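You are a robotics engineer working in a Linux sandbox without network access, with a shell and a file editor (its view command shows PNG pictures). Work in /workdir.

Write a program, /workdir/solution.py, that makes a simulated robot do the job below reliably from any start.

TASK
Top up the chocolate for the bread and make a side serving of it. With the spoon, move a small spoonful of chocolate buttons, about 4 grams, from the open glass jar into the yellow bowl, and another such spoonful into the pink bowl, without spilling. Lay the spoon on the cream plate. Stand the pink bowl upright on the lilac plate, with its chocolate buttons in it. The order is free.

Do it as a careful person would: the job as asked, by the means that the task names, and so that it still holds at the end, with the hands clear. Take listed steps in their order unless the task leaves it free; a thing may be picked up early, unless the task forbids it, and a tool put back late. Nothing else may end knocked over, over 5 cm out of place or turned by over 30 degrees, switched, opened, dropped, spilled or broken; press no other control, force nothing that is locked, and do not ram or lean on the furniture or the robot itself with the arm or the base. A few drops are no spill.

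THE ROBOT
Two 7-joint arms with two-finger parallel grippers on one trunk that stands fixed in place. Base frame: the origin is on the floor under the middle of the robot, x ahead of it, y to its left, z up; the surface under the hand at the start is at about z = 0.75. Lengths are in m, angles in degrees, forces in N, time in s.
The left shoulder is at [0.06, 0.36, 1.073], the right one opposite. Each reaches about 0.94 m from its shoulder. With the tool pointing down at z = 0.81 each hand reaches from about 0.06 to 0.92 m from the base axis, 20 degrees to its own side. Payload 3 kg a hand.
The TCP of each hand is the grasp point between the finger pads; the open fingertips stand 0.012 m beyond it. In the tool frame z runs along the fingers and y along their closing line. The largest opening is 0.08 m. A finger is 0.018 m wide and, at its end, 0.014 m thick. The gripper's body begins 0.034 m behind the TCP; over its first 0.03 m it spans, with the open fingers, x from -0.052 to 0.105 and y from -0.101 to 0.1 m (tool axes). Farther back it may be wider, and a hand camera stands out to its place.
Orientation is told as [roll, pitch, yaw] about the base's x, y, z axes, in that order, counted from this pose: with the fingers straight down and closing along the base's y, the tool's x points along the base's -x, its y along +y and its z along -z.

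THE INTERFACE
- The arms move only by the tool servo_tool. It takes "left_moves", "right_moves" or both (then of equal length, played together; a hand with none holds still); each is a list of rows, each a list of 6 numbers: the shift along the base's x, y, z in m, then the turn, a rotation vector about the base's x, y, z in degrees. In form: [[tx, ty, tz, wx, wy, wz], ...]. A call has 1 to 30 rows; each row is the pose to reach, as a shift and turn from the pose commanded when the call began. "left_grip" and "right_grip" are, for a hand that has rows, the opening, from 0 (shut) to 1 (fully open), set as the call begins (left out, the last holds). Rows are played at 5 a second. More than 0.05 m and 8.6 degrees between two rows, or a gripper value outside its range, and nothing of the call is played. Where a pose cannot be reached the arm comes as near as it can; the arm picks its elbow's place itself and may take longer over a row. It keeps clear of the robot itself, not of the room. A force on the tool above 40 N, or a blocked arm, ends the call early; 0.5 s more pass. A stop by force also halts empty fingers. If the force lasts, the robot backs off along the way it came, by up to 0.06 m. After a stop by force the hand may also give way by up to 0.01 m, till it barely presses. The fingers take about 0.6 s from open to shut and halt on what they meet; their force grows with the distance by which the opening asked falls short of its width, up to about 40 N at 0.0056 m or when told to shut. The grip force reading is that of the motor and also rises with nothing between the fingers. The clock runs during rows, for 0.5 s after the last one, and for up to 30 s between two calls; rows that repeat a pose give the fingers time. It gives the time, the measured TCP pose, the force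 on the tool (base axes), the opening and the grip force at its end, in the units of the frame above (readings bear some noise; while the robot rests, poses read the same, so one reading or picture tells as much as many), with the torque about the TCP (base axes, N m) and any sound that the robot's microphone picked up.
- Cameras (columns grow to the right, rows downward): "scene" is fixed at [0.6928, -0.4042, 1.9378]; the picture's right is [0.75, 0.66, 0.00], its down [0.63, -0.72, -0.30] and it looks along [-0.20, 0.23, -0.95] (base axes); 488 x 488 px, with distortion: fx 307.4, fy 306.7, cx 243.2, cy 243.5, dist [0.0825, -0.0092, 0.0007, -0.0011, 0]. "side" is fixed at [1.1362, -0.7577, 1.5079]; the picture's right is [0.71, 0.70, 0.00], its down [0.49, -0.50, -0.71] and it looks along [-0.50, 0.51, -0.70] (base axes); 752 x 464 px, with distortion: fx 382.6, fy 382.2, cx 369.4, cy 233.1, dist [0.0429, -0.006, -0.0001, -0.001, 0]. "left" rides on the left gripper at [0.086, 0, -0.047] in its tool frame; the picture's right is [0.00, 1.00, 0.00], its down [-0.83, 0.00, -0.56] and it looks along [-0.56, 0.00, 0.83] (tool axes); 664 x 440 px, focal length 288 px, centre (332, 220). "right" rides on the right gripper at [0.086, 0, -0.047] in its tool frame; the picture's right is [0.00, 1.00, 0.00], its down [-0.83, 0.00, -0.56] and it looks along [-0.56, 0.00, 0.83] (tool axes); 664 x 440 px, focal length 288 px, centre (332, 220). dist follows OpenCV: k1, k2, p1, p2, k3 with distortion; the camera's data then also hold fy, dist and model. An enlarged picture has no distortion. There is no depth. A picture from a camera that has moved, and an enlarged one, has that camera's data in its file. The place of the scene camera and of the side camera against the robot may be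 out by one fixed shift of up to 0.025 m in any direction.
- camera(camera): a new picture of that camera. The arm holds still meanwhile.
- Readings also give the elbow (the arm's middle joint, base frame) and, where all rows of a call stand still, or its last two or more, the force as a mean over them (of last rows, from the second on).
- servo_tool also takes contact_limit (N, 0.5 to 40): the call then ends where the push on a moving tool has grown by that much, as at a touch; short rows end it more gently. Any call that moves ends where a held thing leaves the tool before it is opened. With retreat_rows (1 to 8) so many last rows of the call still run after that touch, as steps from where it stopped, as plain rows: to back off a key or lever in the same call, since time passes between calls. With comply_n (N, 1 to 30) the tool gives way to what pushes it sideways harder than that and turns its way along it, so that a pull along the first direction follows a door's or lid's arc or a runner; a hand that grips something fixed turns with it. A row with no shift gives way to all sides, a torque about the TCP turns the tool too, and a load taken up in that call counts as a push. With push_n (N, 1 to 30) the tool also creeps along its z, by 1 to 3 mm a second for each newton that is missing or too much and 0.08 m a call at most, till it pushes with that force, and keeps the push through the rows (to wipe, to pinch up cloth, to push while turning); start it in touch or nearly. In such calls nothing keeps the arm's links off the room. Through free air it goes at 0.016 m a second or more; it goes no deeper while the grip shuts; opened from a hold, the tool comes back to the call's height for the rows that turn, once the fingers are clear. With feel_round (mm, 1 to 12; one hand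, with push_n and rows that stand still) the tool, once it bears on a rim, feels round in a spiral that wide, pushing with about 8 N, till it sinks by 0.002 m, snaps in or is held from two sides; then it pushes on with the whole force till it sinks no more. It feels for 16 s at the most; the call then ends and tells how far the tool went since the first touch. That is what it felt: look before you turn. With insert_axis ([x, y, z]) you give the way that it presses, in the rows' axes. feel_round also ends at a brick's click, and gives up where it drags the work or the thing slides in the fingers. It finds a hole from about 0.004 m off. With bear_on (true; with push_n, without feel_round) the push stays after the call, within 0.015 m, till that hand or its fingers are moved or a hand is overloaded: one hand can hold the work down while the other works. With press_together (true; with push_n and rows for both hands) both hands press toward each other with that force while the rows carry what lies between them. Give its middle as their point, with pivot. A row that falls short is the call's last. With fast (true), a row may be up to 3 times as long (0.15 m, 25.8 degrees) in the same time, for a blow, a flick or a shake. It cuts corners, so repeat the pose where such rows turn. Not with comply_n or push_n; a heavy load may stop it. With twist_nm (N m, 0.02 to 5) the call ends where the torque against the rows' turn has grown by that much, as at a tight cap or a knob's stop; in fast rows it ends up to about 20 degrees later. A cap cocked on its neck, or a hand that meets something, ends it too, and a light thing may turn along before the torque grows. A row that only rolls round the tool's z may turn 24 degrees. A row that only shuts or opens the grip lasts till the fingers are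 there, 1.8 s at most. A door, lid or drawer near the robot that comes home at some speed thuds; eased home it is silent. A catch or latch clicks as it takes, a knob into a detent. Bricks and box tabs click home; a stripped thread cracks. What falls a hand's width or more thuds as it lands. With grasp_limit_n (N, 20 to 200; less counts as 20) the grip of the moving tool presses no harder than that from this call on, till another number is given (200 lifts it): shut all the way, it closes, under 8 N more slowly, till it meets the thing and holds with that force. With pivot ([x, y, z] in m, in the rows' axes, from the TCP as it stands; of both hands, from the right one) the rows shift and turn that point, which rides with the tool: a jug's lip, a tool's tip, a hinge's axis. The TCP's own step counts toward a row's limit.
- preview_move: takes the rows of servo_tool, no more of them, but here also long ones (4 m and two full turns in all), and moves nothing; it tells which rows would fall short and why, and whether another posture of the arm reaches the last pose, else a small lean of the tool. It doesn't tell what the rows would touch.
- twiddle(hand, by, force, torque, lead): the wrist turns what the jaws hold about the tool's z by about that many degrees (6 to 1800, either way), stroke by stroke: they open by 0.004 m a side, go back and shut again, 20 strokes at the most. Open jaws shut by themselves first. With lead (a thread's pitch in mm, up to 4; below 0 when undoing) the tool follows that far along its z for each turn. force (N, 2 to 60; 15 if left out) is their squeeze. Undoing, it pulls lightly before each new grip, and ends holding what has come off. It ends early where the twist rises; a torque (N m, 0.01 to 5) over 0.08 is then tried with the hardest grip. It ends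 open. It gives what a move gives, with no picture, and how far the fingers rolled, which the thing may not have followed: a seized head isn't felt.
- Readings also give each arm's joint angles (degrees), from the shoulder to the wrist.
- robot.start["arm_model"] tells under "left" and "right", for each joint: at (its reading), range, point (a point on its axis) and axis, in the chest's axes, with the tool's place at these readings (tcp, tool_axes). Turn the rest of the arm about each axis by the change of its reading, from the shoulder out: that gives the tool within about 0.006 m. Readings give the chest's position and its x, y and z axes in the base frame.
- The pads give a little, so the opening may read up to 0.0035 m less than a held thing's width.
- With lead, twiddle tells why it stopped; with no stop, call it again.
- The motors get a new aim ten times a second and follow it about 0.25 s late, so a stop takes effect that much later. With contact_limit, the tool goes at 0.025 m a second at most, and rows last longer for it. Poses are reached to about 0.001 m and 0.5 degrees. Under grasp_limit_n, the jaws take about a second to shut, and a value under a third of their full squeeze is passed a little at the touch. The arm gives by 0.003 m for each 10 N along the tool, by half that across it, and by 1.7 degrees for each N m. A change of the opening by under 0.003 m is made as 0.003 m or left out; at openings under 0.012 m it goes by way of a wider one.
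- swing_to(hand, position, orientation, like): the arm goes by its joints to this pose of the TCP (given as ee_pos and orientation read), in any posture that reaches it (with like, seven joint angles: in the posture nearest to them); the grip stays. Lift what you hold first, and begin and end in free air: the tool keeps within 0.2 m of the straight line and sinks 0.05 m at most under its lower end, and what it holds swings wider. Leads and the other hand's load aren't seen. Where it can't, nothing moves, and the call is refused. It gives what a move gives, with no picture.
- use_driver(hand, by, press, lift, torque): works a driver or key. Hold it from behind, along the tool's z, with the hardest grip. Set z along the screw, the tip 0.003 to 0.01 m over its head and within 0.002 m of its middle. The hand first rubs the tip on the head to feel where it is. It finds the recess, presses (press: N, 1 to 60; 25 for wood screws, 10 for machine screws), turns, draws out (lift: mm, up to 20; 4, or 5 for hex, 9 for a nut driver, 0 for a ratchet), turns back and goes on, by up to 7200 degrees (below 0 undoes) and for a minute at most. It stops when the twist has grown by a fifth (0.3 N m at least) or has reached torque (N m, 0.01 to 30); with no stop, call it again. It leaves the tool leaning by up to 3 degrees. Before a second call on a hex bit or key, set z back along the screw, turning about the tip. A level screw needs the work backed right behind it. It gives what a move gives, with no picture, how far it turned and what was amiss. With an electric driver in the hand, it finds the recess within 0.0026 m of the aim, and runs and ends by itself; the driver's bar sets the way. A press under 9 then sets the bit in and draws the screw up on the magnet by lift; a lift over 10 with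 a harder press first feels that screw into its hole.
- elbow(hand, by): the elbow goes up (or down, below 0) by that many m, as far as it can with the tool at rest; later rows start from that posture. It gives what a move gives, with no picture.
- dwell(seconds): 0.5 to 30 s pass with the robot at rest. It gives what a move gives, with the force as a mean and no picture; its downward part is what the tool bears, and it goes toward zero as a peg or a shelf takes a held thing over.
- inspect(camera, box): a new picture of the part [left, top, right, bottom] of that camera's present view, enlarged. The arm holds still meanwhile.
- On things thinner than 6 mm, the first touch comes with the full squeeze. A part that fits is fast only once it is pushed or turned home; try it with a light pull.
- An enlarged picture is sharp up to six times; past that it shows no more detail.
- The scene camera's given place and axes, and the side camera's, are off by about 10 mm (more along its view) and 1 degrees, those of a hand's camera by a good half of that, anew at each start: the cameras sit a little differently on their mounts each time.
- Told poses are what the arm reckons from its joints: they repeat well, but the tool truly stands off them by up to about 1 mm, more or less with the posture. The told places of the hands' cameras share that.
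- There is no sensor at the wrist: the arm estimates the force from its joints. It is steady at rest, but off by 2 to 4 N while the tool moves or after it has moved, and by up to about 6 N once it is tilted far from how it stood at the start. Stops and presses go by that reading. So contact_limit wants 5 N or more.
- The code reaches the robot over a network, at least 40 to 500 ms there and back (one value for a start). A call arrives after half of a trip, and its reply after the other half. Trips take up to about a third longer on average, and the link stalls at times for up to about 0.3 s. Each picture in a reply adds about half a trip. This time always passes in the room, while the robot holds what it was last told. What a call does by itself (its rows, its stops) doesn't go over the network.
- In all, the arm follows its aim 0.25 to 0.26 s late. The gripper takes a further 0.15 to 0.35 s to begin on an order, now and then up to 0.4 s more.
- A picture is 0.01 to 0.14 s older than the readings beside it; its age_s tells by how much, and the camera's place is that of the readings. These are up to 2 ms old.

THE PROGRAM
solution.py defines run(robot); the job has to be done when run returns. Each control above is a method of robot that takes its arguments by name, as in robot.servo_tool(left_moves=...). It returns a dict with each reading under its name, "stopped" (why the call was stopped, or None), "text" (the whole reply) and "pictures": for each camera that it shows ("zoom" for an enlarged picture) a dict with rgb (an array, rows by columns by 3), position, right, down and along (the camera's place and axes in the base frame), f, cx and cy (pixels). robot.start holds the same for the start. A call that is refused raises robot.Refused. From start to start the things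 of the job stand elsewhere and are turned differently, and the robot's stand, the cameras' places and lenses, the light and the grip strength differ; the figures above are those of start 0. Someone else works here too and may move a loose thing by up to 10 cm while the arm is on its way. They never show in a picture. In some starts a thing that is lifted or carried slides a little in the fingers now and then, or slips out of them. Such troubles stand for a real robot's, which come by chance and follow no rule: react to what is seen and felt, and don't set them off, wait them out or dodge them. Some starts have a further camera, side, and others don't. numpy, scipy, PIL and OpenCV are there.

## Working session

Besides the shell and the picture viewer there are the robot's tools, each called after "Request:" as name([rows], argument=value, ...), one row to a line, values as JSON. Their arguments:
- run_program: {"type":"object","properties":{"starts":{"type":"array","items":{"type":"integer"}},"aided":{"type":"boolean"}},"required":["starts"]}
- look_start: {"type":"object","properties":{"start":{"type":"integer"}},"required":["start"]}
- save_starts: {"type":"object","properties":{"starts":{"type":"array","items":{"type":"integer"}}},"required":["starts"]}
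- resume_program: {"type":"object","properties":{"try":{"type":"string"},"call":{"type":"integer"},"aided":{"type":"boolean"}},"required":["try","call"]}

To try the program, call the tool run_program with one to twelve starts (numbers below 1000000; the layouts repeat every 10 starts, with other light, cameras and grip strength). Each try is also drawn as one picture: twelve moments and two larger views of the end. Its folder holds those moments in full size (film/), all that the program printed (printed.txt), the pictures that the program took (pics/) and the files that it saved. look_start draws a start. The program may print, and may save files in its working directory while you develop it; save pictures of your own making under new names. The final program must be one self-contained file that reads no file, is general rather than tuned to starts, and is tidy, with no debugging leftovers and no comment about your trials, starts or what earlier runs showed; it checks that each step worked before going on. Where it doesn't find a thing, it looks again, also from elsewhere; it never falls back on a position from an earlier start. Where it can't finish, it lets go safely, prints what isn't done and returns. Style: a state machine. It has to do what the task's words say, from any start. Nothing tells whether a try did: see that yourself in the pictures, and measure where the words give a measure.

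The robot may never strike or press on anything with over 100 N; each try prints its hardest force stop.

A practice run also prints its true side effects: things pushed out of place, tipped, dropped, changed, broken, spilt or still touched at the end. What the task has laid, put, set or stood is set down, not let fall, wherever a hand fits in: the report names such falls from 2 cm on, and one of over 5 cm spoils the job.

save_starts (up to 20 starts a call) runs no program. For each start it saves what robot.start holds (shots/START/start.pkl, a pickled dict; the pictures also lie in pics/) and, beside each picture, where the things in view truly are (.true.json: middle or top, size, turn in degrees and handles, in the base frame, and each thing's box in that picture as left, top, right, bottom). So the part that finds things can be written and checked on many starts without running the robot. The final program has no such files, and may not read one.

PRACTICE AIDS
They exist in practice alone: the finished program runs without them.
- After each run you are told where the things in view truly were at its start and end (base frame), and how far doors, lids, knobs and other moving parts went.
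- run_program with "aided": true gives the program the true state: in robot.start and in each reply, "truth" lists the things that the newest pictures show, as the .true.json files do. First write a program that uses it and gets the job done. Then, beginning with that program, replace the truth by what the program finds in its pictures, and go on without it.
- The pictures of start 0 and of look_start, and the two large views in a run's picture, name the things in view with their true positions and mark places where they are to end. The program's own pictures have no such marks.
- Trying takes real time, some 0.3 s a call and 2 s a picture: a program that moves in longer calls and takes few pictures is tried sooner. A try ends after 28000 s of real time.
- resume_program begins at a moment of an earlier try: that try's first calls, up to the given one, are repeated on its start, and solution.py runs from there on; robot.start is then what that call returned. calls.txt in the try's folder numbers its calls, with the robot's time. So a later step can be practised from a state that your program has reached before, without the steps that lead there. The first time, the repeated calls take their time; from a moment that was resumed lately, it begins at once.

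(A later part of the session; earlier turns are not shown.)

View /workdir/v/a.png

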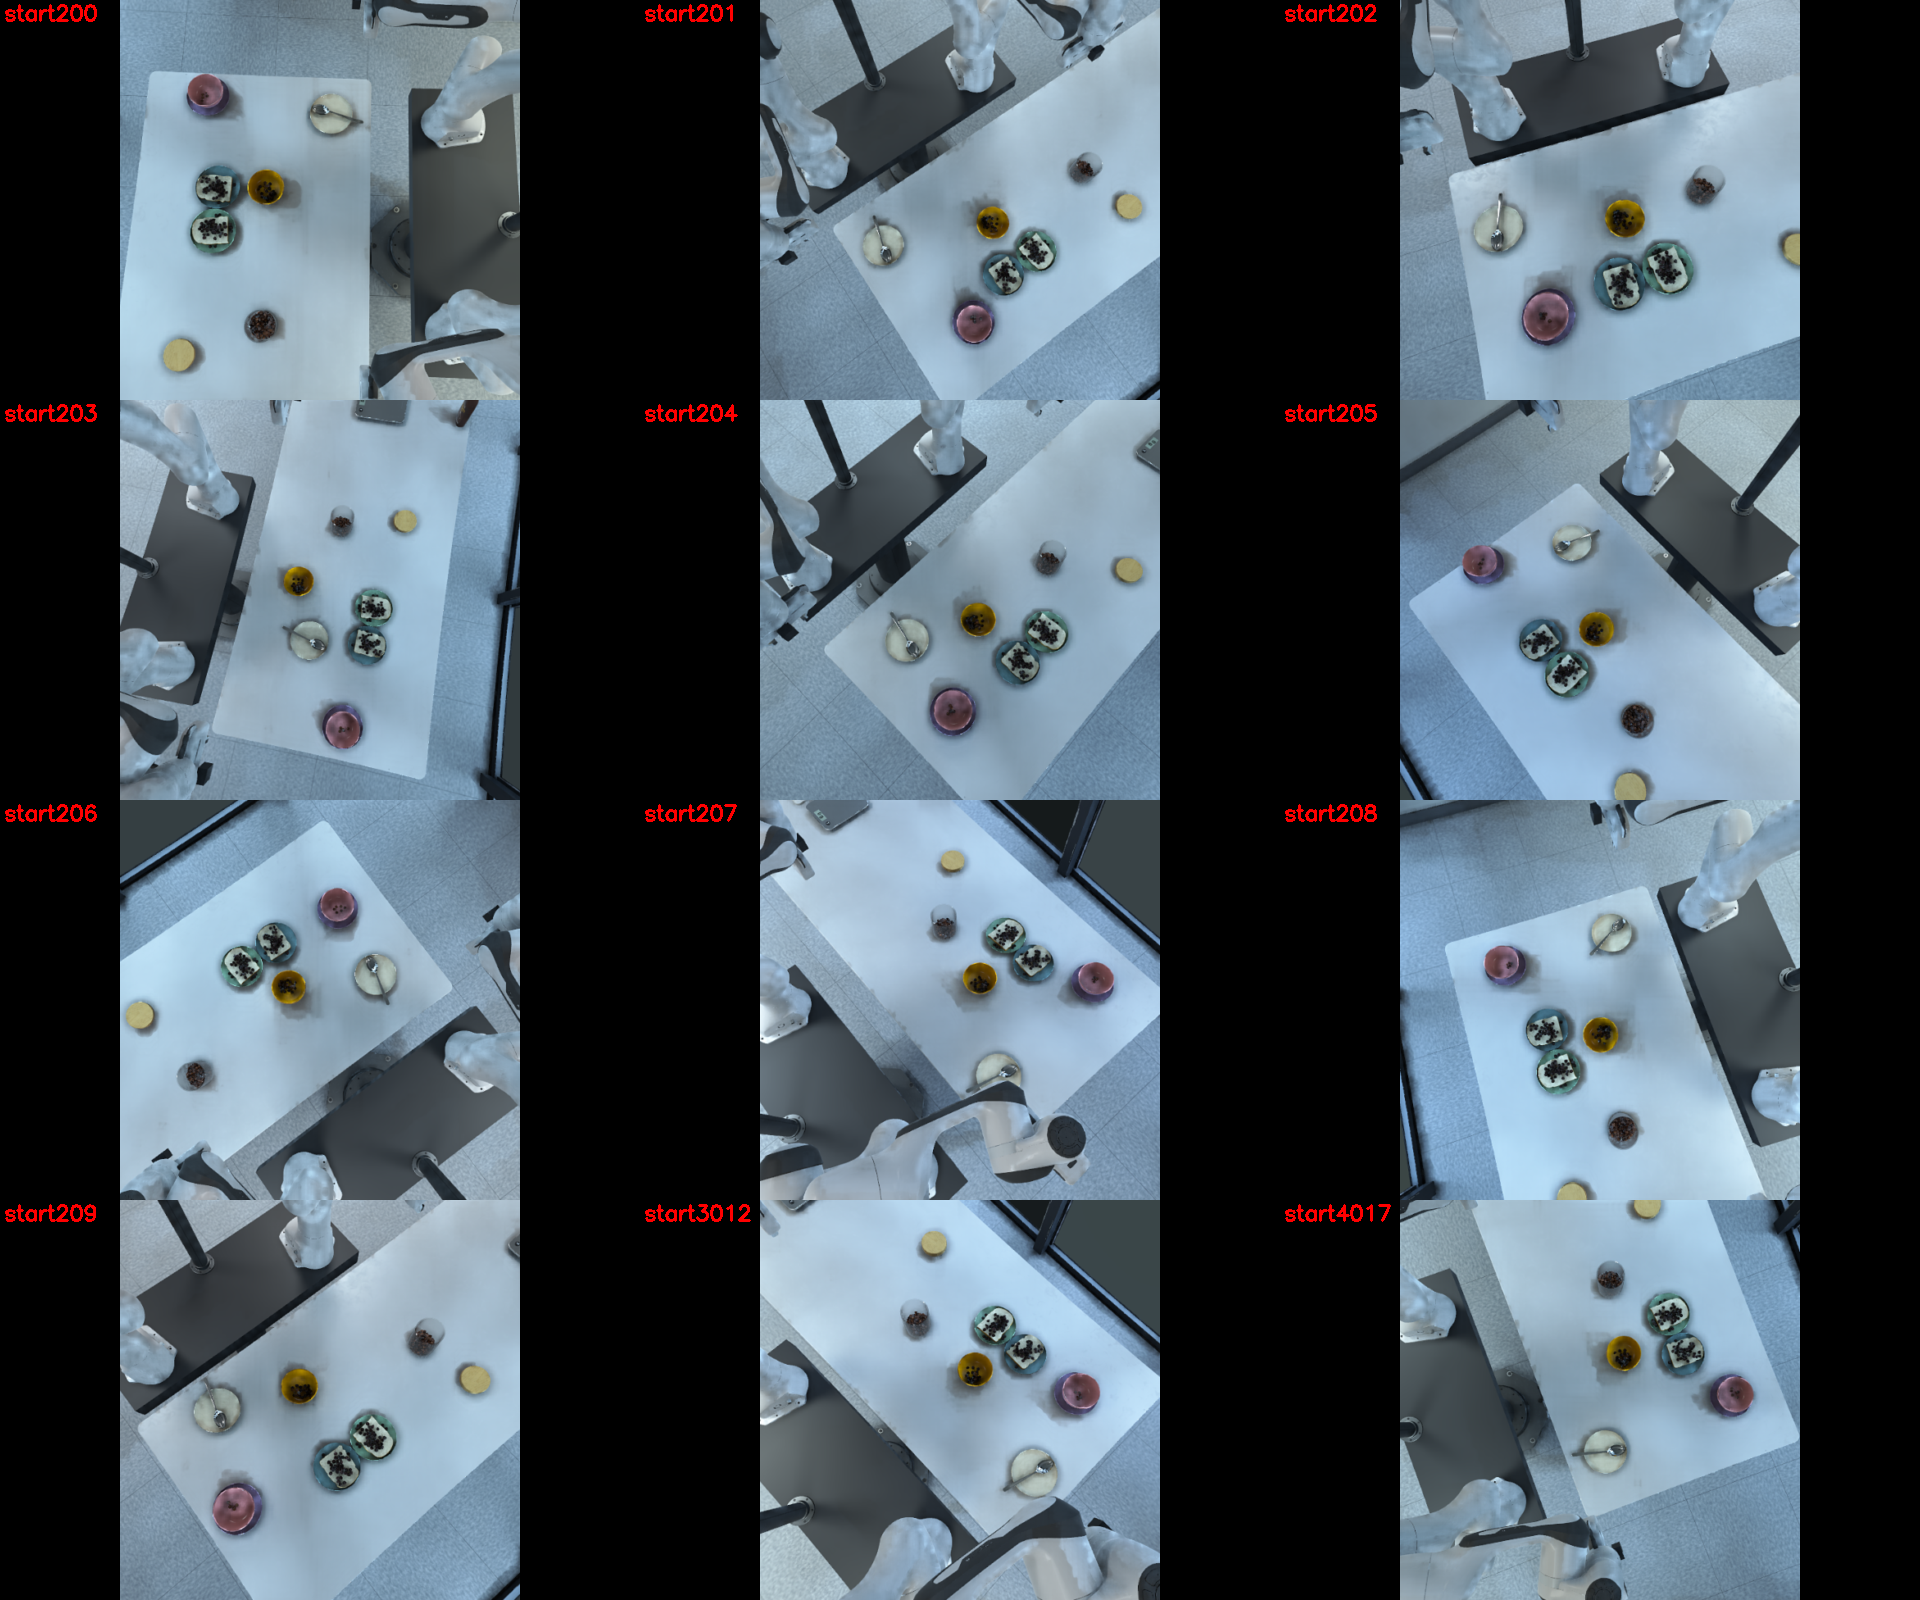

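View /workdir/v/b.png

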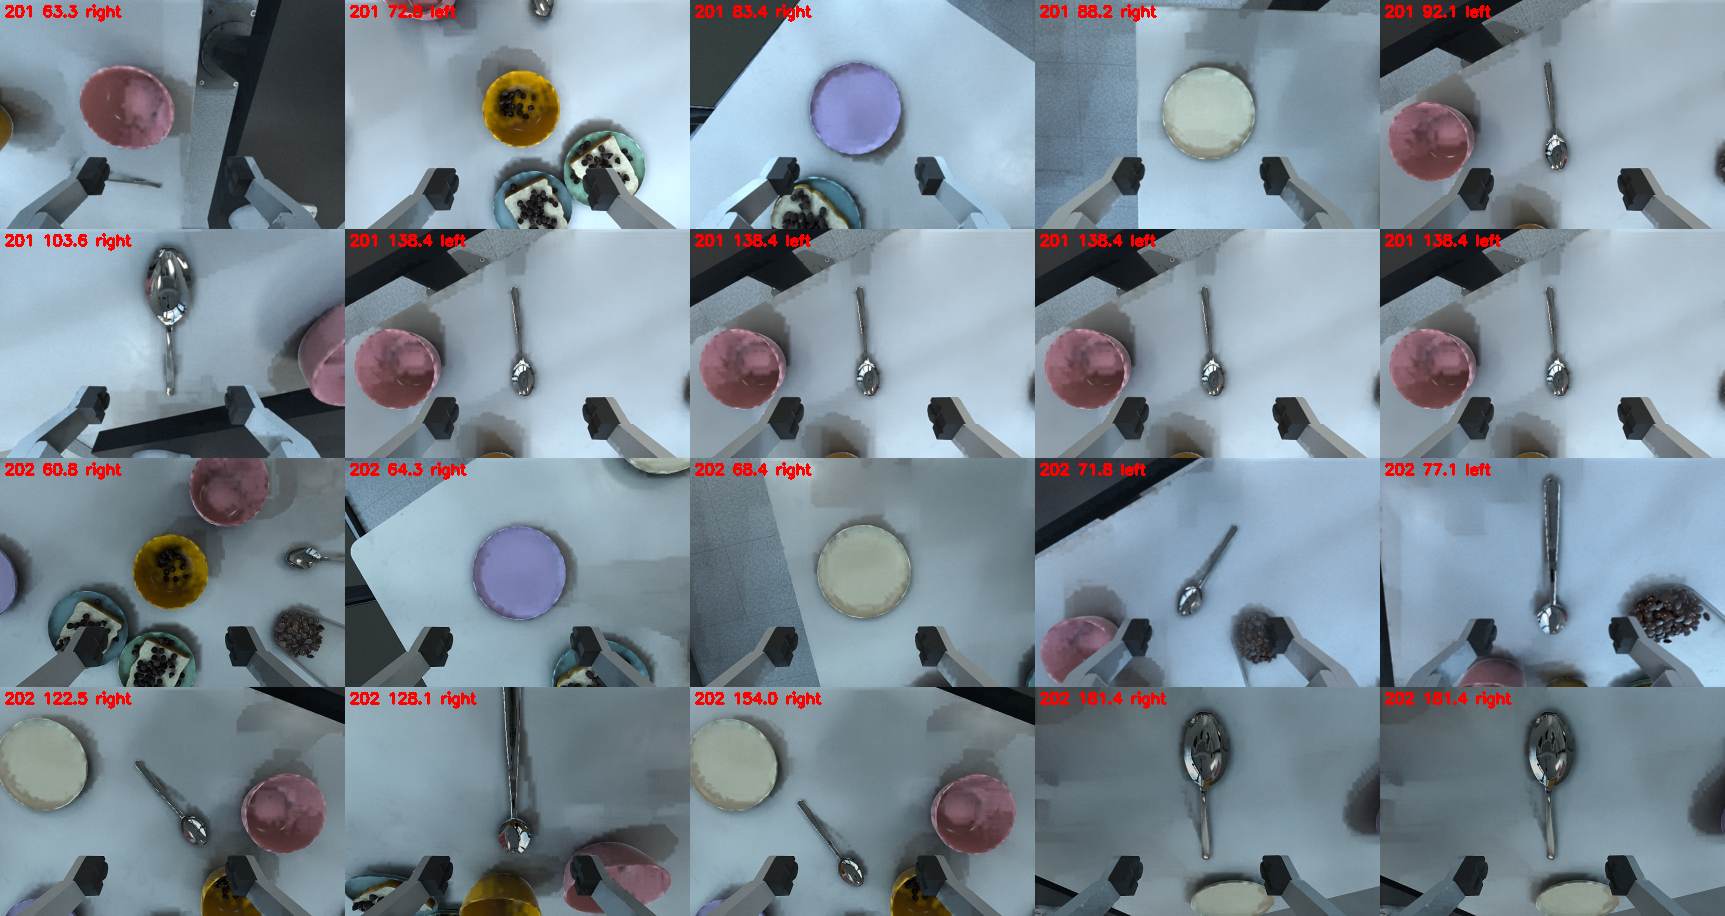

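```bash
cd /workdir && md5sum solution.py solution_v6.txt && python3 -m py_compile solution.py && wc -l solution.py && grep -nE "open\(|pickle|truth|imwrite|np\.save|np\.load|\.json" solution.py; echo "grep rc: $?"; sed -n 1,40p solution.py
```

```text
61064cf4270d3fefb21d29b6f2bf259a  solution.py
61064cf4270d3fefb21d29b6f2bf259a  solution_v6.txt
2043 solution.py
grep rc: 1
"""Spoons chocolate buttons from the jar into two bowls, lays the spoon on one plate and stands a bowl on another.

Everything is found with the hands' cameras. The right hand picks the spoon up and passes it to the left one, which
scoops; the right camera counts the buttons on the spoon, and a spoonful of the wrong size goes back into the jar.
Job, at the end of the file, is the state machine. Poses are 4 x 4 matrices in the base frame, in m and degrees.
"""
from collections import namedtuple
from itertools import product

import cv2
import numpy as np
from scipy import ndimage
from scipy.optimize import least_squares
from scipy.spatial import Delaunay
from scipy.spatial.distance import cdist
from scipy.spatial.transform import Rotation

UP = np.array([0.0, 0.0, 1.0])
NOMINAL_TABLE = 0.75
TOOL_DOWN = np.diag([-1.0, 1.0, -1.0])
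CAMERA_AT = np.array([0.086, 0.0, -0.047])
CAMERA_AXES = np.array([[0.0, -0.829, -0.559], [1.0, 0.0, 0.0], [0.0, -0.559, 0.829]])


class Trouble(Exception):
    """A step did not go as planned."""


class ShortOfGoal(Trouble):
    """An arm did not get all the way."""


def turn(axis, degrees):
    """The matrix of a turn about an axis, given as 'x', 'y', 'z' or as a unit vector."""
    axis = np.eye(3)["xyz".index(axis)] if isinstance(axis, str) else axis
    return cv2.Rodrigues(np.asarray(axis, float) * np.radians(degrees))[0]


def turn_between(first, second):
    """The rotation vector, in degrees and base axes, that takes one set of axes to another."""
```

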